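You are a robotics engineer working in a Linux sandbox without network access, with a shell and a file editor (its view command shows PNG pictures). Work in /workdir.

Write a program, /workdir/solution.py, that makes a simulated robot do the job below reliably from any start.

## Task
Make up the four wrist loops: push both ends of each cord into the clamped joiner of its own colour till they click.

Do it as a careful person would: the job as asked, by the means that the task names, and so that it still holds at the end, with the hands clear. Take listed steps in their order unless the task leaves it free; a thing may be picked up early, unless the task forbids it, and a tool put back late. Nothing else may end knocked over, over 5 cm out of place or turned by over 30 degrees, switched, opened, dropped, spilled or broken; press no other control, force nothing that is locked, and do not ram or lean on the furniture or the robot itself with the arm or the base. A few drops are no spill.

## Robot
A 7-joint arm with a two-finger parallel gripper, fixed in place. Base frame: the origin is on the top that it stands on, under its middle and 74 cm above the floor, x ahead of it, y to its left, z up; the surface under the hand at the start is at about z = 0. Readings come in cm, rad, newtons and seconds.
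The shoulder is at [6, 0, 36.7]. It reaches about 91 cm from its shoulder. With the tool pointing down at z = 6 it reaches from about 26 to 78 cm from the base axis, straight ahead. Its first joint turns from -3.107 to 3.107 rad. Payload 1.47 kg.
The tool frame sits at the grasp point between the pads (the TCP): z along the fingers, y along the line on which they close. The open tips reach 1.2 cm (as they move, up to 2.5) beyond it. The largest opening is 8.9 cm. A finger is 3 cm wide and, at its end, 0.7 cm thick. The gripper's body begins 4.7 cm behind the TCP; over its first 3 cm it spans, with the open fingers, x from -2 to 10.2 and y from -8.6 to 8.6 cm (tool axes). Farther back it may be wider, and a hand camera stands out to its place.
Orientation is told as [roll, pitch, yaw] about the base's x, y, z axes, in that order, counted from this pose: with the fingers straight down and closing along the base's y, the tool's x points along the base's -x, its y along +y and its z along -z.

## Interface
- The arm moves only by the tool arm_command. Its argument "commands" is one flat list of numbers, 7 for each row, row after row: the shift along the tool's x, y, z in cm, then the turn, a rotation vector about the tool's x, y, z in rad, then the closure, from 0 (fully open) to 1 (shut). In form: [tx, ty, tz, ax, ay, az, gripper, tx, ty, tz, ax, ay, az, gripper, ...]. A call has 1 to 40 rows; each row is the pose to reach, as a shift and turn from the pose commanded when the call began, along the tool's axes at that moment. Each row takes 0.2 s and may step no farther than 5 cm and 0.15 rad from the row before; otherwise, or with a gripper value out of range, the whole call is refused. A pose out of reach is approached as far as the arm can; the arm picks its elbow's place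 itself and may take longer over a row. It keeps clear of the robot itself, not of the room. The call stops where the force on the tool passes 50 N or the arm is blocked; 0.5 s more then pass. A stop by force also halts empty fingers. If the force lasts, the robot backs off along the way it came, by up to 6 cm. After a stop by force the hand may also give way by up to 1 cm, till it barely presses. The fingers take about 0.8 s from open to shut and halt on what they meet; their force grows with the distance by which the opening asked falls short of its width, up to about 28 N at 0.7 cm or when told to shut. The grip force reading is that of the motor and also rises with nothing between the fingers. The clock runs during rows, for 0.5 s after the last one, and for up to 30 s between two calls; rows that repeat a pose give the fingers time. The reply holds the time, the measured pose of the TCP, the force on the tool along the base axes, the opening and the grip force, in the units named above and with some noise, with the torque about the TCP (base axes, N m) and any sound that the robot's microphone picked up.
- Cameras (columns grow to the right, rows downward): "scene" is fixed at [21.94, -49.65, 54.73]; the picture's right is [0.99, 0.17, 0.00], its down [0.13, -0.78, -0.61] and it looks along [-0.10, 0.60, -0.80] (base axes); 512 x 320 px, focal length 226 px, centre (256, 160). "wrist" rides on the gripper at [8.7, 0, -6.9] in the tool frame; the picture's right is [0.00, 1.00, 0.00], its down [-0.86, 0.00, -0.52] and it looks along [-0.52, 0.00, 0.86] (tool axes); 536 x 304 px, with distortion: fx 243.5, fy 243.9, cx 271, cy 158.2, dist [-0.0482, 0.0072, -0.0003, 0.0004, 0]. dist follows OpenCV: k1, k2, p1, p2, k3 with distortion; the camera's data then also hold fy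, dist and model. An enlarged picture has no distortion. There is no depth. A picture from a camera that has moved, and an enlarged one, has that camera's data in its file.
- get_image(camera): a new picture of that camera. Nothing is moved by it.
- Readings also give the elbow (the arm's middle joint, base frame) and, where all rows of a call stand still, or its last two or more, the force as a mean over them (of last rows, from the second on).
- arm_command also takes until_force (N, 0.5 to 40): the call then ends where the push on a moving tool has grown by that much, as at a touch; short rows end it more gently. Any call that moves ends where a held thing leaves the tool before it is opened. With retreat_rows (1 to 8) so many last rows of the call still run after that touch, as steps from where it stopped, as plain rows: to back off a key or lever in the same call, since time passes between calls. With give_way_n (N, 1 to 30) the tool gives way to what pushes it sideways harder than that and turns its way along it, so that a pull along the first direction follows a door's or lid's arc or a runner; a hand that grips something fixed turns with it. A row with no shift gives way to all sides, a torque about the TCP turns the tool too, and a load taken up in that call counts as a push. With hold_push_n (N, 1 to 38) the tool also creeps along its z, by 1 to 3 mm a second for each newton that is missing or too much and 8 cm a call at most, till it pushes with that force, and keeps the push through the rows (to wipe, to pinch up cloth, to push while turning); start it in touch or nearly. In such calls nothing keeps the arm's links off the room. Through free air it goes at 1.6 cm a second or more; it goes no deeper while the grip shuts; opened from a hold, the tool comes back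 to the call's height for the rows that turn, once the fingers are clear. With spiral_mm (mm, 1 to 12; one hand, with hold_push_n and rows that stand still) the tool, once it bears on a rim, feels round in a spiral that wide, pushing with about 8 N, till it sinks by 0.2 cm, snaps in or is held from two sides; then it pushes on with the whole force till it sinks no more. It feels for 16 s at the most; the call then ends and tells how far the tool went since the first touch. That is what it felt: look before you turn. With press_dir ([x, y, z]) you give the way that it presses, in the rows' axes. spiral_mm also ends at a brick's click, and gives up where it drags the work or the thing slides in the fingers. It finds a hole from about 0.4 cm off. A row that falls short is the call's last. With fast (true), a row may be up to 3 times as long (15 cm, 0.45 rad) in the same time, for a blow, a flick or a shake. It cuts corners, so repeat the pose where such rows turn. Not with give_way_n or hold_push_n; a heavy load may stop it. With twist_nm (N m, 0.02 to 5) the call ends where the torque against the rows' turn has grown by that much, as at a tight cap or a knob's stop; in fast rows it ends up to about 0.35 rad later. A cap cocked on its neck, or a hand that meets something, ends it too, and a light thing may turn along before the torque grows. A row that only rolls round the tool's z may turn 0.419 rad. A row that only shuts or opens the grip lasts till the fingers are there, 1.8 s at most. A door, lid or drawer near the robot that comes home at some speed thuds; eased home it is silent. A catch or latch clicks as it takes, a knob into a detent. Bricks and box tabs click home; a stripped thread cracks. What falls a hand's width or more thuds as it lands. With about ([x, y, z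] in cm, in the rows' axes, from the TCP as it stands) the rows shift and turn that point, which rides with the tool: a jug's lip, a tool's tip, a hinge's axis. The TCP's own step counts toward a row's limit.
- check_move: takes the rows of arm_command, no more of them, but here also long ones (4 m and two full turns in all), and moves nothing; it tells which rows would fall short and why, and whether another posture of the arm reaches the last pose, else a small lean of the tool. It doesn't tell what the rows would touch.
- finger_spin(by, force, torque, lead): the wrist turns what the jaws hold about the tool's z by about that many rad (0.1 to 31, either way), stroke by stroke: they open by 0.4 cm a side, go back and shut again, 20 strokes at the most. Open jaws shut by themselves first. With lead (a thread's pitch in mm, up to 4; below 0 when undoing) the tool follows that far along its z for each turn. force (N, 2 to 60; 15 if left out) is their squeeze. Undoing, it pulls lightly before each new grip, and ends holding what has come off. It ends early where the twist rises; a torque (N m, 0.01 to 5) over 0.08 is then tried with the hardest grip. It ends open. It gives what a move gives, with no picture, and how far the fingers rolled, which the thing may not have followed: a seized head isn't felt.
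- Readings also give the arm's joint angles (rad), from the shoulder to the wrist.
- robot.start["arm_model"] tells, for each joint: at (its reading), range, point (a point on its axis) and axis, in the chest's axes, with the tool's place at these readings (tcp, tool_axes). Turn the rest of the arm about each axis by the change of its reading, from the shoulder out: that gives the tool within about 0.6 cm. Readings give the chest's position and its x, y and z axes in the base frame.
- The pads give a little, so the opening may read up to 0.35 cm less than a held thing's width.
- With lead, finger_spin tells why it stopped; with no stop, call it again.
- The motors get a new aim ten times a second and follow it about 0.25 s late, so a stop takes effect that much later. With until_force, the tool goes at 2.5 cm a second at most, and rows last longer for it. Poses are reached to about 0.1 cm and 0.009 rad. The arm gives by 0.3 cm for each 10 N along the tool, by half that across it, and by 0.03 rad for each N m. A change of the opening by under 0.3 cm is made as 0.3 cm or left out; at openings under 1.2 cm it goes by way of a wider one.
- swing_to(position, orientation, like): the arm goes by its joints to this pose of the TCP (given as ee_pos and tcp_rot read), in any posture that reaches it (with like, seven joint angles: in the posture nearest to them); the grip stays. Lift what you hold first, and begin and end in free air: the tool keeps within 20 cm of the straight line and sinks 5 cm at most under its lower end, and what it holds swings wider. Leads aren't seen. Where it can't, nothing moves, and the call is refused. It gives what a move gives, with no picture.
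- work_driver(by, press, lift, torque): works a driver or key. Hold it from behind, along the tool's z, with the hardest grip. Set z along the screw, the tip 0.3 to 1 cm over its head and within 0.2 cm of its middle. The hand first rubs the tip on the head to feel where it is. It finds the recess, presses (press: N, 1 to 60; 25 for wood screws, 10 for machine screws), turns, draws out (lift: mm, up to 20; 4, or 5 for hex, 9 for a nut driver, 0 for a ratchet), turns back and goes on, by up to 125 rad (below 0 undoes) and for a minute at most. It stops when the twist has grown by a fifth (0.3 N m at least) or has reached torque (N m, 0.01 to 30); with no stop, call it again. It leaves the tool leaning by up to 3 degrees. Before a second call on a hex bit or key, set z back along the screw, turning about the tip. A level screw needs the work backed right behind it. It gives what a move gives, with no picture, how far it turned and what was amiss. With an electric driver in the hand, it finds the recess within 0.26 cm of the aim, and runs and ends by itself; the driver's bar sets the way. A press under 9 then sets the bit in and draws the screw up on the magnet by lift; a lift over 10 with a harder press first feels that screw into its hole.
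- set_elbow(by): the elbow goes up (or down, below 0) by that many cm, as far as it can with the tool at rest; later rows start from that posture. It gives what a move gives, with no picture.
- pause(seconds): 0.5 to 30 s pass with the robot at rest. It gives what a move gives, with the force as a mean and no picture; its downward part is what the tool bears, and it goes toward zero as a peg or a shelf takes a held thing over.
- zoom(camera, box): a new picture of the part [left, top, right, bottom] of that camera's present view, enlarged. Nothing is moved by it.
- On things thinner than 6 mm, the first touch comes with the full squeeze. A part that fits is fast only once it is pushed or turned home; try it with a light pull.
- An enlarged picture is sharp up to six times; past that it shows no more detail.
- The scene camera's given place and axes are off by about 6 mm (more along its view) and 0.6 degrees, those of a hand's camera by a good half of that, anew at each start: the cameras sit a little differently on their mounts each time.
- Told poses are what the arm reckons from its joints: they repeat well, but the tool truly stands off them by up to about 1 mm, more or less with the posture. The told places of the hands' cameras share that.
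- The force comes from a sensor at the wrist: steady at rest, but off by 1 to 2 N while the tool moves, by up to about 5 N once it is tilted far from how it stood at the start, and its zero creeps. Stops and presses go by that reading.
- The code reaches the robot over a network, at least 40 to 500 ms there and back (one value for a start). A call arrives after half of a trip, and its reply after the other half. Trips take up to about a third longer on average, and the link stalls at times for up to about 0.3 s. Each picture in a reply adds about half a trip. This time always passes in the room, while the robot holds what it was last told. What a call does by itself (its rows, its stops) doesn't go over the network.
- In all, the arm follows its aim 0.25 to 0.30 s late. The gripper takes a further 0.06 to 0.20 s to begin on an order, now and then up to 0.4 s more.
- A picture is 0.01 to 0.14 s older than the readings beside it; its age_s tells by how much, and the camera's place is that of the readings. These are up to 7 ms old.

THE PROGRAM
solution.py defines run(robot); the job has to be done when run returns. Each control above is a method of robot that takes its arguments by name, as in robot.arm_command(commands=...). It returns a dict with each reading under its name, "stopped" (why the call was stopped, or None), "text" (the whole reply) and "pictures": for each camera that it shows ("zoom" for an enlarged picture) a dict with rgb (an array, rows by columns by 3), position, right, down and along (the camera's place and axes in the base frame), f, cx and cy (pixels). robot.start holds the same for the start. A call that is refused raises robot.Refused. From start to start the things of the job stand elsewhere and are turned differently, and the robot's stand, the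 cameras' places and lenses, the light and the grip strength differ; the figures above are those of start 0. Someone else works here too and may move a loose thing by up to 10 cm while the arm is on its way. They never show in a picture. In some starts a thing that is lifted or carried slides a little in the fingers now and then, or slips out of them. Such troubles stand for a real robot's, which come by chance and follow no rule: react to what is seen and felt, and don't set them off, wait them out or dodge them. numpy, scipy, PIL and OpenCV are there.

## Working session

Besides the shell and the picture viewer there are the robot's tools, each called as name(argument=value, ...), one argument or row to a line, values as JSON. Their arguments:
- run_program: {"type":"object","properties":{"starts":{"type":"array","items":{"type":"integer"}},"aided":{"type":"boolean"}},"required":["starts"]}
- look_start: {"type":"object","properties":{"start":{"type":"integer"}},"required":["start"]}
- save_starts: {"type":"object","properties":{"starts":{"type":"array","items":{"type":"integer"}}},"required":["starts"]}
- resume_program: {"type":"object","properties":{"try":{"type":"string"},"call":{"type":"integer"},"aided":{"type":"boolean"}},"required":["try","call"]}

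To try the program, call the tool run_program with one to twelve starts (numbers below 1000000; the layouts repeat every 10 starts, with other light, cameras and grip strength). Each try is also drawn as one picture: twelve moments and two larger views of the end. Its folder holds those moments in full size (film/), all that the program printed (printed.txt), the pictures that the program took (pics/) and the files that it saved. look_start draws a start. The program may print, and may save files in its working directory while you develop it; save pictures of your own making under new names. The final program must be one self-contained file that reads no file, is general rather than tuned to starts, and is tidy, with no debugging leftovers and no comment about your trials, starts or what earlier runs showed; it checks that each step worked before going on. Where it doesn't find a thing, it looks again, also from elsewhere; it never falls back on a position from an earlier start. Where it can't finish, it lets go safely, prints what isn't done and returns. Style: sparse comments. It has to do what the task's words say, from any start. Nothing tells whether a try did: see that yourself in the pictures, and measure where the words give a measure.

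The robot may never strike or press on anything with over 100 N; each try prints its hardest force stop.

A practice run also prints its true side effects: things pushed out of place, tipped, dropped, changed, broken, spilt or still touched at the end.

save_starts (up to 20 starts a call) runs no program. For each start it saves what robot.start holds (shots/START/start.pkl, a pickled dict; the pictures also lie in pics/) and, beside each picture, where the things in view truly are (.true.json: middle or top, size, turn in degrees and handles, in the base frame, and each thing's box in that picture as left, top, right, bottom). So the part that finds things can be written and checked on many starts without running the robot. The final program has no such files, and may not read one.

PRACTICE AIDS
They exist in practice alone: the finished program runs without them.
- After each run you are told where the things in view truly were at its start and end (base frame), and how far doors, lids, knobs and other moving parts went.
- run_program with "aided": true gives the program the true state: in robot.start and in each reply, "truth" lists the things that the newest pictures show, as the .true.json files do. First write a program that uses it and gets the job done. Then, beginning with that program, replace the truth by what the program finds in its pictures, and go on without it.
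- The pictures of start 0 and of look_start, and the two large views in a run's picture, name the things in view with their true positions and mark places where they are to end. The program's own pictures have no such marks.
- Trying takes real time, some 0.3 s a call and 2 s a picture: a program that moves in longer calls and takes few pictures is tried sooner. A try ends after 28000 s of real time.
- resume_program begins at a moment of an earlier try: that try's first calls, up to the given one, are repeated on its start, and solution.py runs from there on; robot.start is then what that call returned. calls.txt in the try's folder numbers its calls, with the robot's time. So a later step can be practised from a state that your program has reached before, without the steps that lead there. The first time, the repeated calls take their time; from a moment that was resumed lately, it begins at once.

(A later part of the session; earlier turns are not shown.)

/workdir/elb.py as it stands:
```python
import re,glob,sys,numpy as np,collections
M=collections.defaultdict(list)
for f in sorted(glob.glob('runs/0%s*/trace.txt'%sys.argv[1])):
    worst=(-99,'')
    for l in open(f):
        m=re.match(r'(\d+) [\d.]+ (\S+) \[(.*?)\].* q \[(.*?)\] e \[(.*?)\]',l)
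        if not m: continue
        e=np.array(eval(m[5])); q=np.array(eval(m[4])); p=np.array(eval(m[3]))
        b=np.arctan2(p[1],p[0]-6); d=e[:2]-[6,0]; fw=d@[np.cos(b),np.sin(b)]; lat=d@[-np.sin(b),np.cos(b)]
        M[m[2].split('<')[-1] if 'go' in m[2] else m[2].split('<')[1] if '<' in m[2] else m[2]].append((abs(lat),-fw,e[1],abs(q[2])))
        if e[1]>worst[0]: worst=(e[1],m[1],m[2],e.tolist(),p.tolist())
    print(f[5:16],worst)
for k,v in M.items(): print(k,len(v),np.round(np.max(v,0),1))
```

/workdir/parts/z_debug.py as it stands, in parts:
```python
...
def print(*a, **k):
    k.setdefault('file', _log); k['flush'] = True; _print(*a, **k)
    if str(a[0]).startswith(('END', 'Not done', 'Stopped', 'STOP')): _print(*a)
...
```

```bash
cd /workdir && cat > steps.py <<'EOF'
import sys,re
for a in sys.argv[1:]:
    run,col=a.split(':'); print('---',a); out=[]; cur=None
    for l in open(f'runs/{run}/log.txt'):
        l=l.strip()
        if l.startswith('=='):
            cur=[] if (col=='*' or l.split()[1]==col) else None
            if cur is not None: out.append(cur); cur.append(re.sub(r'Plug|plugs |seated | t [\d.]+|== ','',l))
        elif cur is not None:
            m=re.match(r'\[(\d+)-(\d+)\] (\w+) .*-> (.*)',l)
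            if m:
                n=m[3]; r=m[4].strip()
                if n in('survey','find_again','empty_holes'): continue
                bad=r.startswith(('None','False','(False'))
                if n=='shift_cord': cur.append('@'+m[1])
                elif bad or n in('pinch','rear_push'): cur.append(f'{n}[{m[1]}-{m[2]}]={r[:14]}')
                elif n=='press': cur.append('click')
            elif l.startswith('INJECT'): cur.append('*'+l[7:])
            elif l.startswith('moves'): cur.append('mv'+l.split()[1])
    for c in out: print(' '.join(c))
EOF
python3 steps.py 023_start42:green 023_start44:blue 023_start45:green 023_start47:red 023_start40:black 023_start41:black; python3 elb.py 23 | tail -18
```

```text
--- 023_start42:green
green [] ((74.84 0.85 94) (79.21 1.20 95)) pts 149 click
green [-1] ((62.16 -21.65 352)) pts 134 *false click
green [-1] () pts 128 mv66 pinch[496-506]=True @493
green [-1] ((59.83 -7.46 53)) pts 153 press[538-557]=(False 0.714) rear_push[557-561]=False
green [-1] () pts 134 mv66 pinch[586-596]=True @578
green [-1] ((61.98 -9.47 64)) pts 124 press[631-650]=(False 0.604) rear_push[650-655]=False
green [-1] () pts 131 mv60 pinch[680-690]=True @672
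green [-1] ((57.18 -10.03 94)) pts 124 check_grip[720-721]=None
green [-1] ((49.45 -8.67 118)) pts 127 mv49 pinch[730-740]=True @727
green [-1] ((49.56 -6.74 148)) pts 136 mv0 @752
green [-1] ((49.85 -6.65 164)) pts 145 mv15 pinch[759-769]=True @756
green [-1] ((52.16 -7.51 159)) pts 138 mv4 pinch[780-791]=False @777
green [-1] ((52.35 -7.76 158)) pts 140 mv0 @795
green [-1] ((53.65 -7.43 342)) pts 144 mv2 pinch[801-802]=False @798
green [-1] ((52.24 -7.72 158)) pts 143 mv1 pinch[809-816]=False @805
green [-1] ((51.28 -7.84 156)) pts 144 mv6 pinch[826-836]=True @822
green [-1] ((61.72 -8.65 109)) pts 115 press[860-883]=(False 1.346) press[888-906]=(False 0.806) rear_push[883-906]=False
green [-1] ((49.65 -8.76 119)) pts 133
--- 023_start44:blue
blue [] ((10.84 -59.96 216) (8.06 -56.58 215)) pts 189 *half press press[68-70]=(False 0.330) rear_push[70-75]=False
blue [] () pts 128 mv84 pinch[97-107]=True @94
blue [] () pts 107 mv98 pinch[286-296]=True @280
blue [] () pts 114 mv66 pinch[325-335]=True @318
blue [] ((16.81 -36.71 198) (15.95 -41.85 210)) pts 149 grip_plug[554-556]=None
blue [] ((16.07 -41.78 210) (16.96 -36.71 197)) pts 118 grip_plug[562-564]=None
blue [] ((16.19 -41.72 210) (17.07 -36.68 197)) pts 123 mv38 pinch[571-581]=True @567
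blue [] ((25.88 -30.61 251) (25.69 -26.90 243)) pts 149 mv26 pinch[596-605]=True @589
blue [] ((29.40 -25.20 257) (26.64 -20.16 235)) pts 144 click
blue [1] ((27.84 -34.70 311)) pts 149 mv5 pinch[670-680]=True @666
blue [1] ((29.06 -31.22 317)) pts 167 mv30 pinch[701-711]=True @697
blue [1] ((33.31 -20.09 357)) pts 147 mv20 pinch[725-735]=True @721
blue [1] ((32.32 -26.64 337)) pts 153 mv18 pinch[752-762]=True @747
blue [1] ((29.12 -32.64 316)) pts 79 mv10 pinch[777-787]=True @773
blue [1] ((28.98 -27.65 316)) pts 147 mv7 pinch[811-821]=True @806
blue [1] ((27.34 -33.83 312)) pts 103 mv9 pinch[838-839]=False @830
blue [1] ((27.23 -33.72 300)) pts 141
--- 023_start45:green
green [] ((73.70 -14.99 63) (77.62 -17.10 64)) pts 167 click
green [-1] ((59.16 -26.23 350)) pts 130 *false click
green [-1] () pts 130 mv36 pinch[463-473]=True @457
green [-1] ((47.08 -8.45 133)) pts 149 mv0 @487
green [-1] () pts 154 mv19 pinch[505-515]=True @502
green [-1] () pts 138 mv17 pinch[539-548]=True @536
green [-1] () pts 137 mv31 pinch[568-578]=True @565
green [-1] () pts 138 mv34 pinch[597-607]=True @594
green [-1] () pts 137 mv32 pinch[630-640]=True @624
green [-1] () pts 127 mv39 pinch[671-681]=True @663
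green [-1] ((51.55 -14.31 139)) pts 134 mv0 @697
green [-1] ((51.69 -14.45 141)) pts 117 mv0 @700
green [-1] ((51.70 -14.46 141)) pts 115 mv21 pinch[707-717]=True @703
green [-1] ((48.24 -24.70 6)) pts 147 click
--- 023_start47:red
red [] ((62.61 -19.94 119) (58.76 -22.03 119)) pts 106 *half press press[65-67]=(False 0.257) rear_push[67-72]=False
red [] ((46.86 -16.16 17)) pts 156 click
red [1] () pts 130 mv66 pinch[147-157]=True @140
red [1] ((37.10 -6.39 73)) pts 152 *drop carry[184-189]=False
red [1] ((35.95 -6.69 72)) pts 136 press[221-235]=(False 0.799) press[238-249]=(False 0.732) rear_push[235-249]=False
red [1] ((30.49 -6.82 99)) pts 141 mv18 pinch[261-268]=True @257
red [1] ((43.30 -17.12 5)) pts 133 mv12 pinch[761-771]=True @757
red [1] () pts 138 mv60 pinch[796-803]=True @790
red [1] ((26.14 -19.65 162)) pts 147 press[839-855]=(False 1.368) press[860-871]=(False 0.819) rear_push[855-871]=False
red [1] ((29.99 -8.57 89)) pts 141 press[900-914]=(False 0.737) press[919-930]=(False 0.751) rear_push[914-930]=False
red [1] ((30.02 -8.53 86)) pts 141
--- 023_start40:black
black [] ((13.75 -20.51 79) (9.43 -19.67 79)) pts 122 *false click
black [1] ((26.53 -24.50 194)) pts 28 click
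black [-1] () pts 139 mv58 pinch[548-558]=True @545
black [-1] ((44.72 -9.12 49)) pts 174 mv18 pinch[575-585]=True @569
black [-1] ((45.45 -20.13 29)) pts 88 mv86 pinch[600-610]=True @596
black [-1] ((45.07 -19.86 16)) pts 138 press[643-660]=(False 0.966) press[663-678]=(False 0.771) rear_push[660-678]=False
black [-1] ((40.59 -8.10 101)) pts 151 press[707-724]=(False 0.852) press[729-743]=(False 0.800) rear_push[724-743]=False
black [-1] ((40.48 -8.04 101)) pts 151 mv92 pinch[753-763]=True @750
black [-1] ((39.36 -19.13 130)) pts 122 click
--- 023_start41:black
black [] ((10.26 -20.01 102) (5.92 -20.82 102)) pts 131 click
black [1] ((21.10 -27.52 188)) pts 24 *false click
black [1] () pts 147 mv42 pinch[509-516]=True @502
black [1] () pts 151 mv66 pinch[545-556]=False @537
black [1] () pts 159 mv62 pinch[577-587]=True @573
black [1] () pts 148 mv44 pinch[611-612]=False @603
black [1] () pts 163 mv24 pinch[633-634]=False @629
black [1] () pts 211 mv44 pinch[657-667]=True @651
black [1] ((33.19 -14.16 96)) pts 142 click
make_loops 10 [ 1.4 -9.  -0.   0. ]
look_at 418 [5.1 7.6 7.  0.2]
hover_over 188 [0.9 5.4 4.  0.2]
shut_round 1072 [2.8 5.4 4.  0.5]
settle 661 [ 4.3 -8.6  5.   0.5]
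carry 362 [4.6 0.7 3.  0.4]
line_up 194 [ 4.2 -8.6  5.   0.4]
_press 40 [  3.7 -10.    6.    0.2]
rear_push 88 [  3.6 -10.    5.    0.2]
press 1202 [ 4.3 -8.6  5.   0.4]
fit_end 198 [6.1 0.1 5.  0.9]
t 76 [ 3.9 -2.1 -0.   0.2]
set_down 267 [ 6.2 -0.7  2.   0.8]
shift_cord 136 [ 6.2 -5.4  1.   0.4]
empty_holes 30 [1.6 5.1 5.  0.2]
withdraw 10 [ 0.6 -5.8 -2.   0.3]
pinch 4 [0.8 4.2 3.  0. ]
grip_plug 4 [ 0.4 -9.2 -2.   0.1]
```

```bash
cd /workdir && ls && wc -l parts/* && cat parts/a_head.py parts/b_rail.py
```

```text
build.sh
dev.py
ed.py
elb.py
ev.py
exp_head.py
ik.py
ik2.py
lab.py
lab2.py
lab3.py
lab4.py
lay.py
lib.py
mkres.py
mont.py
ortho_dev.py
parts
parts_021
parts_old
pics
plan.py
push.py
raw.py
replay.py
runs
shots
sights.py
solution.py
start0
steps.py
stuck.py
stuck2.py
sv.py
t_cal.py
t_col.py
t_map.py
t_prof.py
t_rail.py
t_show.py
t_sight.py
tb.py
th.py
tm.py
  278 parts/a_head.py
   64 parts/b_rail.py
  195 parts/c_cords.py
  259 parts/d_arm.py
  528 parts/e_job.py
   57 parts/x_collect.py
   37 parts/x_faults.py
   81 parts/z_debug.py
 1499 total
"""Makes up four wrist loops: both ends of each cord go into the joiner of its colour.

Lengths are in cm, angles in rad, and all places are in the robot's base frame.
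"""
import copy
import itertools

import cv2
import numpy as np
from scipy import ndimage
from scipy.optimize import least_squares
from scipy.spatial import cKDTree
from scipy.spatial.transform import Rotation

COLOURS = ("red", "black", "green", "blue")
UP = np.array([0.0, 0.0, 1.0])
TOOL_DOWN = np.diag([-1.0, 1.0, -1.0])

SHOULDER = np.array([6.0, 0.0, 0.0])
STAND = np.array([[-13.5, -13.0], [14.0, 21.0]])
SHOULDER_HEIGHT = 36.7
UPPER_ARM, FOREARM = 29.8, 35.1
ELBOW_BACK = 6.0
LEAST_SPAN, MOST_SPAN = 15.8, 64.0
LEAST_TWIST, MOST_TWIST = 0.25, 2 * np.pi - 0.25
FULL_OPENING = 8.88
FINGER_TIP = 2.52
FINGER_HALF_WIDTH = 1.5
FINGER_THICKNESS = 0.7
# The outline of the gripper's body with its camera, and the wrist, in the tool's axes.
HAND = np.array([[x, side * y, -6] for x, y in ((-3, 3), (-2, 7.5), (2, 7.5), (6, 5), (11, 2)) for side in (-1, 1)]
                + [[0, 0, 0], [0, 0, -24.7]])
DRAG_HEIGHT = 7.0
TRAVEL_HEIGHT = 9.5
HOVER_HEIGHT = 12.0

TABLE_DEPTH = 30.0
JOINER_PITCH = 7.6
HOLE_PITCH = 2.6
HOLE_HEIGHT = 3.0
RIM_RADIUS = 0.36

PLUG_RADIUS = 0.5
PLUG_TIP = 1.75
PIN_LENGTH = 1.1
ENTERED = 0.2
CORD_LENGTH = 34.0
CORD_RADIUS = 0.17
POINTS_PER_CORD = 130
GRIP_BACK = 1.1
SIGHT_RANGE = 48.0
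MOST_SETBACKS = 16
MOST_STEPS = 60
# A plug's radius along its axis, from the cord behind it to the pin's tip.
STATIONS = np.arange(-2.6, PLUG_TIP + 0.01, 0.075)
RADII = np.interp(STATIONS, [-1.76, -1.74, -1.15, 0.64, 0.66, 1.4, 1.75], [0.17, 0.31, 0.5, 0.5, 0.26, 0.28, 0.1])
# Spots (ahead, aside, weight) that a plug covers (+) or leaves bare (-).
PROBES = np.array([(a, b, 1) for a in (-1.1, -0.55, 0, 0.5) for b in (-0.3, 0.3)]
                  + [(a, 0, 2) for a in (-3.0, -2.5, -2.0, 1.0, 1.4)]
                  + [(a, b, -1) for a in (-2.4, -1.0, 0.2, 1.5) for b in (-0.9, 0.9)]
                  + [(a, b, -1) for a in (2.3, 2.8) for b in (-0.3, 0, 0.3)]).T


def heading(angle):
    return np.stack([np.cos(angle), np.sin(angle), np.zeros(np.shape(angle))], -1)


def wrap(angle):
    return (angle + np.pi) % (2 * np.pi) - np.pi


def polar(point):
    x, y = point[..., 0] - SHOULDER[0], point[..., 1] - SHOULDER[1]
    return np.hypot(x, y), np.arctan2(y, x)


def twist_at(point, yaw):
    """A yaw counted from the radial direction; the wrist's range is nearly 0 to 2 pi of it."""
    return (yaw - polar(point)[1]) % (2 * np.pi)


def apart(points, others):
    return np.linalg.norm(points[..., :2] - others[..., :2], axis=-1)


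def excess(value, low, high=np.inf):
    return abs(value - np.clip(value, low, high))


def stand_distance(points):
    """Level distance from the plate that carries the robot."""
    outside = np.maximum(STAND[0] - points[..., :2], points[..., :2] - STAND[1])
    return np.linalg.norm(np.maximum(outside, 0), axis=-1)


def turn(vector):
    return Rotation.from_rotvec(vector).as_matrix()


def tool_axes(yaw, lean=0.0):
    """Fingers down, the camera looking along yaw; a positive lean raises its view."""
    return turn(UP * yaw) @ turn([0.0, -lean, 0.0]) @ TOOL_DOWN


def ramp(value, low, high):
    return np.clip((value - low) / (high - low), 0.0, 1.0)


def blur(image, sigma):
    return cv2.GaussianBlur(image, (0, 0), sigma)


def sample(image, pixels):
    pixels = np.asarray(pixels, float)
    return ndimage.map_coordinates(image, [pixels[..., 1], pixels[..., 0]], order=1, mode="nearest")


class View:
    """A picture with its camera. mount corrects the camera's place (3) and turn (3) in its own axes."""

    def __init__(self, picture, mount=np.zeros(6)):
        self.rgb = np.asarray(picture["rgb"], np.float32)[..., :3]
        self.told_position = np.array(picture["position"], float)
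        axes = np.array([picture[k] for k in ("right", "down", "along")], float).T
        self.told_axes = Rotation.from_matrix(axes).as_matrix()
        self.focal = np.array([picture["f"], picture.get("fy", picture["f"])], float)
        self.centre = np.array([picture["cx"], picture["cy"]], float)
        self.dist = np.array(picture.get("dist", np.zeros(5)), float)
        self.hidden = np.zeros(self.rgb.shape[:2], np.uint8)
        self.set_mount(mount)

    def set_mount(self, mount):
        self.position = self.told_position + self.told_axes @ mount[:3]
        self.axes = self.told_axes @ turn(mount[3:])

    def project(self, points):
        local = (np.asarray(points, float) - self.position) @ self.axes
        depth = np.maximum(local[..., 2], 1e-3)
        x, y = local[..., 0] / depth, local[..., 1] / depth
        r2 = np.minimum(x * x + y * y, 3.0)
        k1, k2, p1, p2, k3 = self.dist
        scale = 1 + r2 * (k1 + r2 * (k2 + r2 * k3))
        bent = np.stack([x * scale + 2 * p1 * x * y + p2 * (r2 + 2 * x * x),
                         y * scale + 2 * p2 * x * y + p1 * (r2 + 2 * y * y)], -1)
        return np.where(local[..., 2:] > 1.0, bent * self.focal + self.centre, -1e3)

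    def holds(self, pixels, margin=0):
        size = np.array(self.rgb.shape[1::-1]) - 1
        return np.all((pixels >= margin) & (pixels <= size - margin), -1)

    def warp(self, points):
        """The picture at a grid of points, and which of them it covers."""
        pixels = self.project(points).astype(np.float32)
        patch = cv2.remap(self.rgb, pixels, None, cv2.INTER_LINEAR, borderMode=cv2.BORDER_REPLICATE)
        return patch, self.holds(pixels)

    def shows(self, points):
        """Which points lie in the picture, hidden neither by the fingers nor by the robot's stand."""
        pixels = self.project(points)
        column, row = np.moveaxis(np.clip(pixels, 0, np.array(self.rgb.shape[1::-1]) - 1).astype(int), -1, 0)
        shown = self.holds(pixels, 1) & (self.hidden[row, column] == 0)
        for z in (6.5, 10.5):
            share = (z - points[..., 2:]) / (self.position[2] - points[..., 2:])
            shown &= stand_distance(points + share * (self.position - points)) > 0.7
        return shown


class Grid:
    """A level square raster round a point."""

    def __init__(self, centre, half, step):
        self.step = step
        self.origin = np.asarray(centre, float)[:2] - half
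        self.size = int(2 * half / step) + 1

    def points(self, z):
        x, y = np.meshgrid(*(o + self.step * np.arange(self.size) for o in self.origin))
        return np.stack([x, y, np.full_like(x, z)], -1)

    def pixels(self, points):
        return (np.asarray(points)[..., :2] - self.origin) / self.step

    def place(self, row, column, z=0.0):
        return np.array([*(self.origin + self.step * np.array([column, row])), z])


def log_colours(rgb):
    logs = np.log(rgb + 8.0)
    return logs[..., 0] - logs[..., 1], logs[..., 2] - logs[..., 1], logs[..., 1]


def is_wood(rgb):
    warm, cool, _ = log_colours(rgb)
    shiny = (cool < -0.25) & (warm < -0.4 * cool)
    return ((cool < -0.55) | shiny) & (warm > -0.05) & (warm < 0.45) & (rgb[..., 1] > 35)


def wood_colour(rgb):
    wood = is_wood(rgb)
    return np.median(rgb[wood], 0) if wood.sum() > 200 else np.float32([220, 185, 70])


def colour_maps(rgb, wood):
    """How much each pixel looks like each colour (0 to 1), judged against the table's wood."""
    warm, cool, light = log_colours(rgb)
    wood_warm, _, wood_light = log_colours(wood)
    warm, light = warm - wood_warm, light - wood_light
    bluish = ramp(cool, -0.15, 0.1)
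    return {"red": ramp(warm, 0.15, 0.6) * ramp(cool, -0.9, -0.6),
            "green": ramp(-warm, 0.12, 0.55) * (1 - bluish),
            "blue": ramp(-warm, 0.25, 0.55) * bluish,
            "black": ramp(-light, 0.3, 1.0) * ramp(cool, -0.7, -0.25) * ramp(-abs(warm + 0.12), -0.5, -0.3)}


class Rail:
    """The clamp: the middle of its row of holes, and the heading in which ends go in."""

    def __init__(self, x, y, yaw, z=HOLE_HEIGHT):
        self.middle = np.array([x, y, z])
        self.yaw = yaw
        self.inward = heading(yaw)
        self.along = heading(yaw - np.pi / 2)

    def joiner(self, colour):
        return self.middle + self.along * JOINER_PITCH * (COLOURS.index(colour) - 1.5)

    def hole(self, colour, side):
        return self.joiner(colour) + self.along * side * HOLE_PITCH / 2

    def holes(self):
        return np.array([self.hole(colour, side) for colour in COLOURS for side in (-1, 1)])

    def place(self, along, out, z=0.0):
        return (self.middle + self.along * along - self.inward * out) * [1, 1, 0] + UP * z

    def local(self, points):
        """Distance along the rail, and out in front of it."""
        offset = np.asarray(points)[..., :2] - self.middle[:2]
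        return offset @ self.along[:2], -offset @ self.inward[:2]

    def distance(self, points):
        """Level distance from the clamp's board."""
        along, out = self.local(points)
        return np.hypot(np.maximum(abs(along) - 17.5, 0), np.maximum(abs(out + 2.7) - 3.2, 0))

    def covers(self, points):
        return self.distance(points) < 0.1


def find_rail(view):
    """The rail's rough pose from its row of coloured joiners, and how well it fits (0 to 1)."""
    grid = Grid([0, 0], 85, 0.4)
    patch, seen = view.warp(grid.points(3.5))
    wood = wood_colour(patch[seen]) if seen.any() else wood_colour(view.rgb)
    maps = {k: blur(m * seen, 1.5) for k, m in colour_maps(patch, wood).items()}
    warm, cool, _ = log_colours(patch)
    maps["black"] = blur(ramp(cool, -0.45, -0.15) * ramp(-patch[..., 0] / wood[0], -0.9, -0.5) * seen, 1.5)
    brown = blur(ramp(warm - cool, 0.2, 0.45) * seen, 1.5)
    table = blur(np.float32(is_wood(patch) & seen), 3)
    rows, columns = np.nonzero(maps["green"] > 0.25)
    if not len(rows):
        return None, 0.0
    seeds = np.stack([columns, rows], -1)
    best = (None, 0.0)
    for yaw in np.radians(np.arange(0, 360, 2)):
        inward, along = heading(yaw)[:2], heading(yaw - np.pi / 2)[:2]

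        def at(image, slot, back=0.0):
            return sample(image, seeds + (along * (slot - 2) * JOINER_PITCH + inward * back) / grid.step)

        fit = np.prod([at(maps[colour], slot) for slot, colour in enumerate(COLOURS)], 0) ** 0.25
        fit *= np.mean([at(brown, slot) for slot in (-0.55, 0.5, 1.5, 2.5, 3.55)], 0)
        fit *= np.mean([at(table, slot, -7) for slot in range(4)], 0)
        k = np.argmax(fit)
        if fit[k] > best[1]:
            middle = grid.place(rows[k], columns[k])[:2] - along * JOINER_PITCH / 2 - inward * 1.2
            best = (Rail(*middle, yaw), fit[k])
    return best


def peak(score):
    """Sub-pixel row and column of a map's highest point."""
    where = np.unravel_index(np.argmax(score), score.shape)
    fine = np.array(where, float)
    for axis in range(2):
        line = score[:, where[1]] if axis == 0 else score[where[0]]
        k = where[axis]
        if 0 < k < len(line) - 1:
            fine[axis] += 0.5 * (line[k - 1] - line[k + 1]) / min(line[k - 1] - 2 * line[k] + line[k + 1], -1e-9)
    return fine


def rim_scores(view, rail, centre, half_width, half_height, step=0.025):
    """How well a hole's pale rim fits at each point of the joiners' face round centre."""
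    reach = int(0.52 / step)
    across = step * np.arange(-int(half_width / step) - reach, int(half_width / step) + reach + 1)
    height = step * np.arange(-int(half_height / step) - reach, int(half_height / step) + reach + 1)
    points = centre + across[None, :, None] * rail.along + height[:, None, None] * UP
    patch, seen = view.warp(points)
    radius = step * np.hypot(*np.mgrid[-reach:reach + 1, -reach:reach + 1])
    template = np.exp(-0.5 * ((radius - RIM_RADIUS) / 0.05) ** 2).astype(np.float32)
    score = cv2.matchTemplate(patch.min(2), template, cv2.TM_CCOEFF_NORMED)
    whole = ndimage.minimum_filter(seen, 2 * reach + 1)[reach:-reach, reach:-reach]
    return score * whole, points[reach:-reach, reach:-reach]


def point_at(points, fine):
    return np.array([ndimage.map_coordinates(points[..., k], fine[:, None], order=1)[0] for k in range(3)])


def find_holes(view, rail, colour, slack):
    """Pixels of a joiner's two holes, by side; empty where they don't show clearly."""
    step = 0.025
    score, points = rim_scores(view, rail, rail.joiner(colour), HOLE_PITCH / 2 + slack, slack, step)
    gap = round(HOLE_PITCH / step)
    loose = ndimage.maximum_filter(score, 9)
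    pair = np.minimum(loose[:, :-gap], loose[:, gap:])
    row, column = np.unravel_index(np.argmax(pair), pair.shape)
    if pair[row, column] < 0.35:
        return {}
    found = {}
    for side, middle in ((-1, column), (1, column + gap)):
        window = np.s_[max(row - 8, 0):row + 9, max(middle - 8, 0):middle + 9]
        found[side] = view.project(point_at(points[window], peak(score[window])))
    return found


def adjust(sightings, rail):
    """The rail's pose and the hand camera's mount that best explain all hole sightings."""
    def misses(unknown):
        trial = Rail(*unknown[:4])
        for view in {s[0] for s in sightings}:
            view.set_mount(unknown[4:])
        errors = [(view.project(trial.hole(colour, side)) - pixel) / view.focal[0]
                  * np.linalg.norm(trial.joiner(colour) - view.told_position)
                  for view, colour, side, pixel in sightings]
        priors = (unknown[3:] - start[3:]) / [0.1, 0.4, 0.4, 0.4, 0.006, 0.006, 0.006]
        return np.concatenate([np.ravel(errors) / 0.03, priors])

    start = np.array([*rail.middle[:2], rail.yaw, HOLE_HEIGHT, *np.zeros(6)])
    best = least_squares(misses, start, loss="soft_l1", x_scale="jac").x
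    return Rail(*best[:4]), best[4:], 0.03 * np.mean(abs(misses(best)[:-7]))
```

```bash
cd /workdir && cat parts/c_cords.py parts/d_arm.py
```

```text
def disc(radius):
    size = 2 * int(radius) + 1
    return cv2.getStructuringElement(cv2.MORPH_ELLIPSE, (size, size))


def weighted_blur(image, weight, sigma):
    return blur(image * weight[..., None], sigma) / (blur(weight, sigma)[..., None] + 1e-9)


def colour_index(shade, ground):
    """Which colour a pixel has, from its shade: its channels as shares of the ground's round it."""
    shares = np.log(shade + 1e-3)
    red, green, blue = np.moveaxis(shares + np.log(ground + 4), -1, 0)
    return np.select([shares[..., 1] - shares[..., 0] < -0.25,
                      green - red > 0.22 + 0.38 * (blue - red),
                      blue - green + 0.5 * shares[..., 1] > -0.3], [0, 2, 3], 1)


def tint(shade):
    """How far (0 to 1) each pixel's hue differs from the ground's; shadows have none."""
    red, green, blue = np.moveaxis(np.log(shade), -1, 0)
    return ramp(np.hypot(red - green, blue - green), 0.2, 0.55)


def coverage(shade):
    """How much of each pixel a far cord takes up: it is darker than a shadow, or of another hue."""
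    red, green, blue = np.moveaxis(shade, -1, 0)
    darkest = np.minimum(red, green)
    hue = (np.maximum(blue, red) - darkest) / (darkest + 0.45)
    return np.maximum(np.minimum(ramp(darkest, 0.92, 0.55), ramp(hue, 0.1, 0.5)), ramp(darkest, 0.7, 0.4))


def bare_wood(patch, step):
    green = blur(patch[..., 1], 0.05 / step)
    wood = is_wood(patch) & (green > 0.75 * cv2.morphologyEx(green, cv2.MORPH_CLOSE, disc(0.42 / step)))
    return np.uint8(wood)


class Plug:
    """A cord's end: its middle, and the heading in which its pin points."""

    def __init__(self, x, y, yaw):
        self.middle = np.array([x, y, PLUG_RADIUS])
        self.yaw = yaw

    def local(self, points):
        offset = np.asarray(points)[..., :2] - self.middle[:2]
        return offset @ heading(self.yaw)[:2], offset @ heading(self.yaw + np.pi / 2)[:2]

    def place(self, ahead, aside):
        forward, left = heading(self.yaw), heading(self.yaw + np.pi / 2)
        return self.middle + np.multiply.outer(ahead, forward) + np.multiply.outer(aside, left)


def in_line(points, point, reach, width):
    ahead, aside = Plug(*point[:3]).local(points)
    return (abs(ahead) < reach) & (abs(aside) < width)


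def silhouette(points, eye, middle, axis, softness):
    """How far (0 to 1) the sight lines from eye through points meet a plug with its cord."""
    rays = points - eye
    rays /= np.linalg.norm(rays, axis=-1, keepdims=True)
    slant = rays @ axis
    offset = eye - middle
    nearest = offset - rays * ((rays @ offset - slant * (axis @ offset)) / (1 - slant ** 2))[..., None]
    ahead = nearest @ axis
    aside = np.linalg.norm(nearest - ahead[..., None] * axis, axis=-1)
    stretch = np.sqrt(1 - slant ** 2) / np.maximum(abs(slant), 0.3)
    gaps = np.hypot((ahead[..., None] - STATIONS) * stretch[..., None], aside[..., None]) - RADII
    return ramp(-gaps.min(-1), -softness, softness)


class Sight:
    """What one picture shows of the table round a point: thin things, cords and plugs by colour."""

    def __init__(self, view, rail, centre, half, step=0.1, height=0.35):
        self.view, self.grid, self.height = view, Grid(centre, half, step), height
        points = self.grid.points(height)
        patch, _ = view.warp(points)
        self.seen = view.shows(points) & (np.linalg.norm(points - view.position, axis=-1) < SIGHT_RANGE)
        self.seen &= np.linalg.norm(points[..., :2] - centre[:2], axis=-1) < half - step
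        wood = cv2.erode(bare_wood(patch, step) * self.seen, disc(0.15 / step))
        self.table = (cv2.morphologyEx(wood, cv2.MORPH_CLOSE, disc(1.5 / step)) > 0) & self.seen & ~rail.covers(points)
        ground = weighted_blur(patch, np.float32(wood), 0.5 / step)
        shade = (patch + 4) / (ground + 4)
        self.thing = np.float32((tint if step < 0.1 else coverage)(shade) * self.table)
        crest = self.thing / np.maximum(shade[..., :2].min(-1), 0.25) ** 6
        self.colour = colour_index(weighted_blur(shade, crest, 0.2 / step), ground)

    def at(self, image, points):
        return sample(np.float32(image), self.grid.pixels(points))

    def covers(self, points, margin=0.5):
        inner = cv2.erode(np.uint8(self.seen), disc(margin / self.grid.step), borderValue=0)
        return self.at(inner, points) > 0.5

    def cords(self):
        """Points on the middle lines of cords, as rows of x, y, heading and colour index."""
        step = self.grid.step
        smooth = blur(self.thing, 0.22 / step)
        xx, yy, xy = (cv2.Sobel(smooth, cv2.CV_32F, *order) / (2 * step) ** 2 for order in ((2, 0), (0, 2), (1, 1)))
        pieces, _ = ndimage.label(smooth > 0.2, np.ones((3, 3)))
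        sizeable = (np.bincount(pieces.ravel())[pieces] * step ** 2 > 1.2) & (pieces > 0)
        inner = cv2.erode(np.uint8(self.table), disc(0.6 / step)) > 0
        rows, columns = np.nonzero(sizeable & inner & (xx + yy < -1.5))
        pixels = np.stack([columns, rows], -1)
        across = 0.5 * np.arctan2(-2 * xy, yy - xx)[rows, columns]
        normal = np.stack([np.cos(across), np.sin(across)], -1)
        crest = smooth[rows, columns] >= np.maximum(sample(smooth, pixels + normal), sample(smooth, pixels - normal))
        places = self.grid.origin + step * pixels
        found = np.column_stack([places, across + np.pi / 2, self.colour[rows, columns]])[crest]
        found = found[np.sort(np.unique(np.round(found[:, :2] / 0.3), axis=0, return_index=True)[1])]
        return found[[np.sum(in_line(found, point, 1.0, 0.2)) > 3 for point in found]] if len(found) else found

    def fit_plug(self, guess, own):
        """The plug pose near guess that matches the own-coloured pixels best, and its misfit."""
        ahead, aside = np.meshgrid(np.arange(-2.3, 2.5, 0.1), np.arange(-1.1, 1.15, 0.1))
        points = guess.place(ahead.ravel(), aside.ravel()) - UP * (PLUG_RADIUS - self.height)
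        shown, foreign = self.at(own, points), self.at(self.thing - own, points)
        softness = 0.04 + np.linalg.norm(guess.middle - self.view.position) / self.view.focal[0]

        def misses(pose):
            model = silhouette(points, self.view.position, Plug(*pose).middle, heading(pose[2]), softness)
            return model - np.clip(model, shown, shown + 0.75 * foreign)

        best = least_squares(misses, [*guess.middle[:2], guess.yaw], diff_step=1e-4, x_scale=[1, 1, 0.5], max_nfev=12)
        return Plug(*best.x), np.mean(best.fun ** 2)

    def plugs(self, colour):
        """The plugs of a colour that show whole, the clearest first."""
        own = self.thing * (self.colour == COLOURS.index(colour))
        bulk = blur(own, 0.4 / self.grid.step)
        rows, columns = np.nonzero((bulk > 0.5) & (bulk == cv2.dilate(bulk, disc(0.6 / self.grid.step))))
        yaws, shifts = (a.ravel() for a in np.meshgrid(np.arange(0, 2 * np.pi, 0.13), np.arange(-0.4, 1.0, 0.2)))
        fits = []
        for row, column in sorted(zip(rows, columns), key=lambda spot: -bulk[spot])[:8]:
            blob = self.grid.place(row, column, PLUG_RADIUS)
            trials = [Plug(*(blob + shift * heading(yaw))[:2], yaw) for yaw, shift in zip(yaws, shifts)]
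            score = self.at(own, np.array([trial.place(*PROBES[:2]) for trial in trials])) @ PROBES[2]
            plug, misfit = self.fit_plug(trials[np.argmax(score)], own)
            ends = self.at(own, plug.place(*np.meshgrid([2.6, 3.0], np.arange(-0.4, 0.41, 0.1)))).max(0).min() < 0.6
            if ends and misfit < 0.06 and self.at(self.table, plug.place(*PROBES[:2])).mean() > 0.85:
                fits.append((misfit, plug))
        found = []
        for _, plug in sorted(fits, key=lambda fit: fit[0]):
            if all(np.linalg.norm(plug.middle - other.middle) > 0.8 for other in found):
                found.append(plug)
        return found[:2]


def unlike_wood(view, points):
    """How much (0 to 1) the hue at a grid of points differs from the table's."""
    warm, cool, _ = log_colours(view.warp(points)[0])
    wood_warm, wood_cool, _ = log_colours(wood_colour(view.rgb))
    return ramp(np.hypot(warm - wood_warm, cool - wood_cool), 0.25, 0.6)


def held_plug(view, middle, axes):
    """The shift (ahead, aside, pitch) of the plug in the fingers from where it should be, and the misfit."""
    axis, aside, up = (axes * [-1, 1, -1]).T
    ahead, across = np.meshgrid(np.arange(-2.4, 2.8, 0.04), np.arange(-0.4, 0.41, 0.04))
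    points = middle + ahead[..., None] * axis + across[..., None] * aside
    shown = unlike_wood(view, points).ravel()

    def pose(change):
        return middle + change[0] * axis + change[1] * aside, axis * np.cos(change[2]) + up * np.sin(change[2])

    def misses(change):
        return silhouette(points.reshape(-1, 3), view.position, *pose(change), 0.05) - shown

    start = min(([shift, 0.0, pitch] for shift in np.arange(-0.8, 0.81, 0.2) for pitch in (-0.2, 0.0, 0.2)),
                key=lambda change: np.sum(misses(change) ** 2))
    best = least_squares(lambda change: misses(change - 1), np.add(start, 1), diff_step=1e-2, max_nfev=15)
    return best.x - 1, np.mean(best.fun ** 2)


def trace(points, place, yaw):
    """Follows a cord's points on from a place, over small gaps; returns rows of x, y, heading and length."""
    path, gap = [], 0
    for length in np.arange(0.5, CORD_LENGTH, 0.5):
        place = place[:2] + 0.5 * heading(yaw)[:2]
        ahead, aside = Plug(*place, yaw).local(points)
        bend = wrap(2 * (points[:, 2] - yaw)) / 2
        near = (abs(ahead) < 0.4) & (abs(aside) < 0.4 + 0.1 * gap) & (abs(bend) < 0.8)
        gap = 0 if near.any() else gap + 1
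        if gap > 6:
            break
        if near.any():
            place = place + np.median(aside[near]) * heading(yaw + np.pi / 2)[:2]
            yaw += np.median(bend[near])
            path.append([*place, yaw, length])
    return np.reshape(path, (-1, 4))


def fold(position, axes):
    """How far the wrist is from the shoulder, and how far the upright elbow stands behind it."""
    wrist = position - 24.7 * axes[:, 2]
    out, up = polar(wrist)[0] - 7.6, wrist[2] - SHOULDER_HEIGHT
    span = np.hypot(out, up)
    opening = np.arccos(np.clip((UPPER_ARM ** 2 + span ** 2 - FOREARM ** 2) / (2 * UPPER_ARM * span), -1, 1))
    return span, -UPPER_ARM * np.cos(np.arctan2(up, out) + opening)


def yaw_of(axes):
    return np.arctan2(-axes[0, 1], axes[1, 1])


def eased(position, axes, about=None):
    """The tool's axes, tilted as far as it takes to bring the wrist within the elbow's range."""
    sideways = heading(polar(position)[1] + np.pi / 2)
    about = sideways if about is None else about * np.sign(about @ sideways)
    for _ in range(40):
        span = fold(position, axes)[0]
        if LEAST_SPAN <= span <= MOST_SPAN:
            break
        axes = turn(about * (0.01 if span < LEAST_SPAN else -0.01)) @ axes
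    return axes


def pose_round(centre, axes, opening):
    """The pose with centre between the pads and the lowest edge of a fingertip on the table."""
    height = abs(axes[2]) @ [FINGER_HALF_WIDTH, opening / 2 + FINGER_THICKNESS, FINGER_TIP]
    return centre + axes[:, 2] * (height - centre[2]) / axes[2, 2], axes


class Arm:
    """Moves the tool by poses in the base frame and keeps the newest readings."""

    def __init__(self, robot):
        self.robot = robot
        self.sounds = []
        self.note(robot.start)
        self.position, self.axes = self.true_position, self.true_axes
        self.closure = 0.0
        self.model = {key: np.array(value, float) for key, value in robot.start["arm_model"].items()}
        self.mount = np.zeros(6)
        self.lens = View(robot.start["pictures"]["wrist"])
        self.camera_place = self.axes.T @ (self.lens.position - self.position)
        self.camera_axes = self.axes.T @ self.lens.axes

    def note(self, reply):
        if reply.get("heard"):
            self.sounds.append(str(reply["heard"]))
        if "ee_pos" in reply:
            self.true_position = np.array(reply["ee_pos"], float)
            self.true_axes = Rotation.from_euler("xyz", reply["tcp_rot"]).as_matrix() @ TOOL_DOWN
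            self.force = np.array(reply.get("mean force", reply["contact_force"]), float)
            self.width = reply["gripper_width"]
            self.elbow = np.array(reply["elbow"], float)
            self.joints = np.array(reply["joint angles"], float)
        return reply

    def heard_click(self):
        return any(word in sound for sound in self.sounds for word in ("snap", "click"))

    @property
    def lean(self):
        return np.arcsin(np.clip(-self.axes[2, 0], -1, 1))

    @property
    def twist(self):
        by_joint = np.pi - self.joints[6] - self.joints[4]
        return by_joint + wrap(twist_at(self.position, yaw_of(self.axes)) - by_joint)

    def pose_at(self, joints):
        model = self.model
        position, axes = model["tcp"], model["tool_axes"].T
        for spin, point in zip(turn(model["axis"] * (joints - model["at"])[:, None])[::-1], model["point"][::-1]):
            position, axes = point + spin @ (position - point), spin @ axes
        return position + UP * SHOULDER_HEIGHT, axes

    def posture(self, position, axes):
        """Joint angles for a pose that keep the arm in its upright plane, and so the elbow off the walls."""
        def misses(joints):
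            place, frame = self.pose_at(joints)
            tilt = Rotation.from_matrix(frame @ axes.T).as_rotvec()
            return [*(place - position), *30 * tilt, joints[2], 0.3 * joints[4]]

        span, back = fold(position, axes)
        shoulder = np.arcsin(-back / UPPER_ARM) - 0.177
        elbow = 3.54 - np.arccos(max((UPPER_ARM ** 2 + FOREARM ** 2 - span ** 2) / (2 * UPPER_ARM * FOREARM), -1))
        guess = [polar(position)[1], shoulder, 0.0, elbow, 0.0, np.pi - shoulder - elbow,
                 np.pi - twist_at(position, yaw_of(axes))]
        bounds = self.model["range"].T + [[0.06], [-0.06]]
        return least_squares(misses, np.clip(guess, *bounds), bounds=bounds, ftol=1e-4).x

    def rows(self, poses):
        return [[*self.axes.T @ (position - self.position),
                 *Rotation.from_matrix(self.axes.T @ axes).as_rotvec(), self.closure] for position, axes in poses]

    def spaced(self, poses, step=4.0):
        """These poses, with others between them where one is too far from the last."""
        spaced = [(self.position, self.axes)]
        for position, axes in poses:
            start, start_axes = spaced[-1]
            shift, spin = position - start, Rotation.from_matrix(axes @ start_axes.T).as_rotvec()
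            count = int(max(np.linalg.norm(shift) / step, np.linalg.norm(spin) / 0.14)) + 1
            spaced += [(start + shift * k / count, turn(spin * k / count) @ start_axes) for k in range(1, count + 1)]
        return spaced[1:]

    def send(self, poses, loaded=False, **options):
        """Runs through poses; returns why the arm stopped early, if it did."""
        poses = self.spaced(poses)
        while poses:
            rows = np.array(self.rows(poses[:40]))
            turned = np.linalg.norm(rows[:, 3:6], axis=1) > 2.8
            count = np.argmax(turned) if turned.any() else len(rows)
            reply = self.note(self.robot.arm_command(commands=rows[:count].ravel().tolist(), **options))
            (self.position, self.axes), poses = poses[count - 1], poses[count:]
            off = np.linalg.norm(self.true_position - self.position)
            if reply["stopped"] or (off > 1.0 and not loaded):
                self.position, self.axes = self.true_position, self.true_axes
                return reply["stopped"] or "fell short"
            if not loaded:
                self.position = self.position + 0.3 * (self.true_position - self.position)
                self.axes = turn(0.3 * Rotation.from_matrix(self.true_axes @ self.axes.T).as_rotvec()) @ self.axes
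        return None

    def straight(self, position, axes=None, step=3.0, rest=0, **options):
        poses = self.spaced([(position, self.axes if axes is None else axes)], step)
        return self.send(poses + poses[-1:] * rest, **options)

    def settle(self, position, axes):
        """Takes out what is left between the tool and a pose nearby."""
        for _ in range(3):
            miss = position - self.true_position
            tilt = axes @ self.true_axes.T
            if np.linalg.norm(miss) < 0.05 and Rotation.from_matrix(tilt).magnitude() < 0.005:
                break
            self.straight(self.position + miss, tilt @ self.axes, loaded=True)

    def route(self, stations):
        """Poses through (position, yaw, lean) stations, going round the base and within the wrist's range."""
        last = np.array([*polar(self.position), self.position[2], self.twist, self.lean])
        poses = []
        for position, yaw, lean in stations:
            radius, bearing = polar(position)
            twist = last[3] if yaw is None else twist_at(position, yaw)
            change = np.array([radius, bearing, position[2], twist, lean]) - last
            change[1] = wrap(change[1])
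            length = np.linalg.norm([change[0], change[1] * max(radius, last[0]), change[2]])
            count = int(max(length / 3.5, np.hypot(change[1] + change[3], change[4]) / 0.13)) + 1
            for k in range(1, count + 1):
                r, b, z, t, tip = last + change * k / count
                place = SHOULDER + r * heading(b) + z * UP
                axes = eased(place, tool_axes(b + t, tip))
                while fold(place, axes)[1] > ELBOW_BACK and place[2] > min(last[2], position[2]) + 0.1:
                    place[2] -= 0.1
                poses.append((place, axes))
            last = last + change
        return poses

    def legs(self, stations):
        poses = self.route(stations)
        return [[poses[k] for k in leg] for leg in np.array_split(range(len(poses)), (len(poses) + 5) // 6)]

    def swing(self, position, axes):
        """Goes to a pose by the joints, into the upright posture; needs free air. Returns whether it got there."""
        angles = Rotation.from_matrix(axes @ TOOL_DOWN).as_euler("xyz")
        try:
            self.note(self.robot.swing_to(position=position.tolist(), orientation=angles.tolist(),
                                          like=self.posture(position, axes).tolist()))
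        except self.robot.Refused:
            return False
        self.position, self.axes = self.true_position, self.true_axes
        return np.linalg.norm(self.position - position) < 1

    def travel(self, *stations):
        """Follows a route with the empty hand; returns whether it arrived."""
        if not all(self.swing(*leg[-1]) for leg in self.legs(stations)):
            return False
        self.note(self.robot.pause(seconds=0.5))
        return True

    def glide(self, *stations, **options):
        """Follows a route exactly, righting the arm on the way; returns why it stopped early, if it did."""
        for leg in self.legs(stations):
            if 0.35 < abs(self.joints[2]) < 1 and self.position[2] > DRAG_HEIGHT - 0.5:
                self.swing(self.position, self.axes)
            elif abs((self.elbow - SHOULDER) @ heading(polar(self.position)[1] + np.pi / 2)) > 10:
                self.note(self.robot.set_elbow(by=15))
            stopped = self.send(leg, **options)
            if stopped:
                return stopped

    def can_reach(self, position, axes):
        reply = self.note(self.robot.check_move(commands=self.rows([(position, axes)])[0]))
        return "fall short" not in reply["text"]

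    def rise(self, height=TRAVEL_HEIGHT, **options):
        places = [self.position * [1, 1, 0] + UP * z for z in np.arange(height, self.position[2] + 0.3, -1.2)[::-1]]
        return self.send([(place, eased(place, self.axes)) for place in places], **options)

    def shut_round(self, centre, axes, opening, gap):
        """Feels for the table and shuts the fingers with their tips a gap above it; returns its height, or None."""
        position, _ = pose_round(centre, axes, opening)
        high, low = position + UP * 3.2, position + UP * 1.2
        self.open_to(opening)
        if self.straight(high, eased(high, axes)) or self.straight(low, axes, step=1.0, until_force=5):
            return None
        self.settle(low, axes)
        self.straight(self.position - UP * 1.5, step=0.12, rest=1, until_force=3)
        table = self.true_position[2] - position[2]
        if table > 0.4:
            return None
        table = min(table, 0.15)
        self.straight(position + UP * (table + max(gap - 1.5 * abs(axes[2, 1]), 0.04)), axes, rest=1)
        self.open_to(0)
        return table

    def open_to(self, width, **options):
        self.closure = float(np.clip(1 - width / FULL_OPENING, 0, 1))
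        return self.send([(self.position, self.axes)], **options)

    def camera_station(self, target, yaw, lean, distance):
        """The station that has target in the middle of the hand camera's picture."""
        axes = tool_axes(yaw, lean)
        return target - axes @ (self.camera_place + distance * self.camera_axes[:, 2]), yaw, lean

    def camera_at(self, position, axes):
        """The hand camera as it would stand with the tool at this pose."""
        view = copy.copy(self.lens)
        view.told_position, view.told_axes = position + axes @ self.camera_place, axes @ self.camera_axes
        view.set_mount(self.mount)
        return view

    def mark_hand(self, view):
        """Marks what the fingers hide in a view from the hand camera."""
        half = self.width / 2
        tiers = ((FINGER_TIP + 0.2, 0.95), (0.8, 1.5), (-1.2, 1.6), (-2.2, 4.2), (-5.0, 5.5))
        side = np.array([[1.75, half + spread, z] for z, spread in tiers] + [[-3.0, half + 5.5, -5.0]])
        outline = np.vstack([side, side[::-1] * [1, -1, 1]])
        view.hidden = np.zeros_like(view.hidden)
        cv2.fillPoly(view.hidden, [np.int32(view.project(self.true_position + outline @ self.true_axes.T))], 1)
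        return view

    def hand_mask(self):
        return self.mark_hand(self.camera_at(self.true_position, self.true_axes)).hidden

    def picture(self, camera="wrist"):
        picture = self.note(self.robot.get_image(camera=camera))["pictures"][camera]
        return self.mark_hand(View(picture, self.mount)) if camera == "wrist" else View(picture)

    def close_up(self, points, margin):
        """An enlarged picture from the hand camera that shows these points."""
        pixels = self.camera_at(self.true_position, self.true_axes).project(np.atleast_2d(points))
        size = np.array(self.lens.rgb.shape[1::-1], float)
        share = np.clip(np.max((np.ptp(pixels, axis=0) + 2 * margin) / size), 1 / 6, 0.98)
        corner = np.clip((pixels.min(0) + pixels.max(0) - share * size) / 2, 0, size * (1 - share))
        reply = self.note(self.robot.zoom(camera="wrist", box=[*corner.tolist(), *(corner + share * size).tolist()]))
        return self.mark_hand(View(reply["pictures"]["zoom"], self.mount))
```

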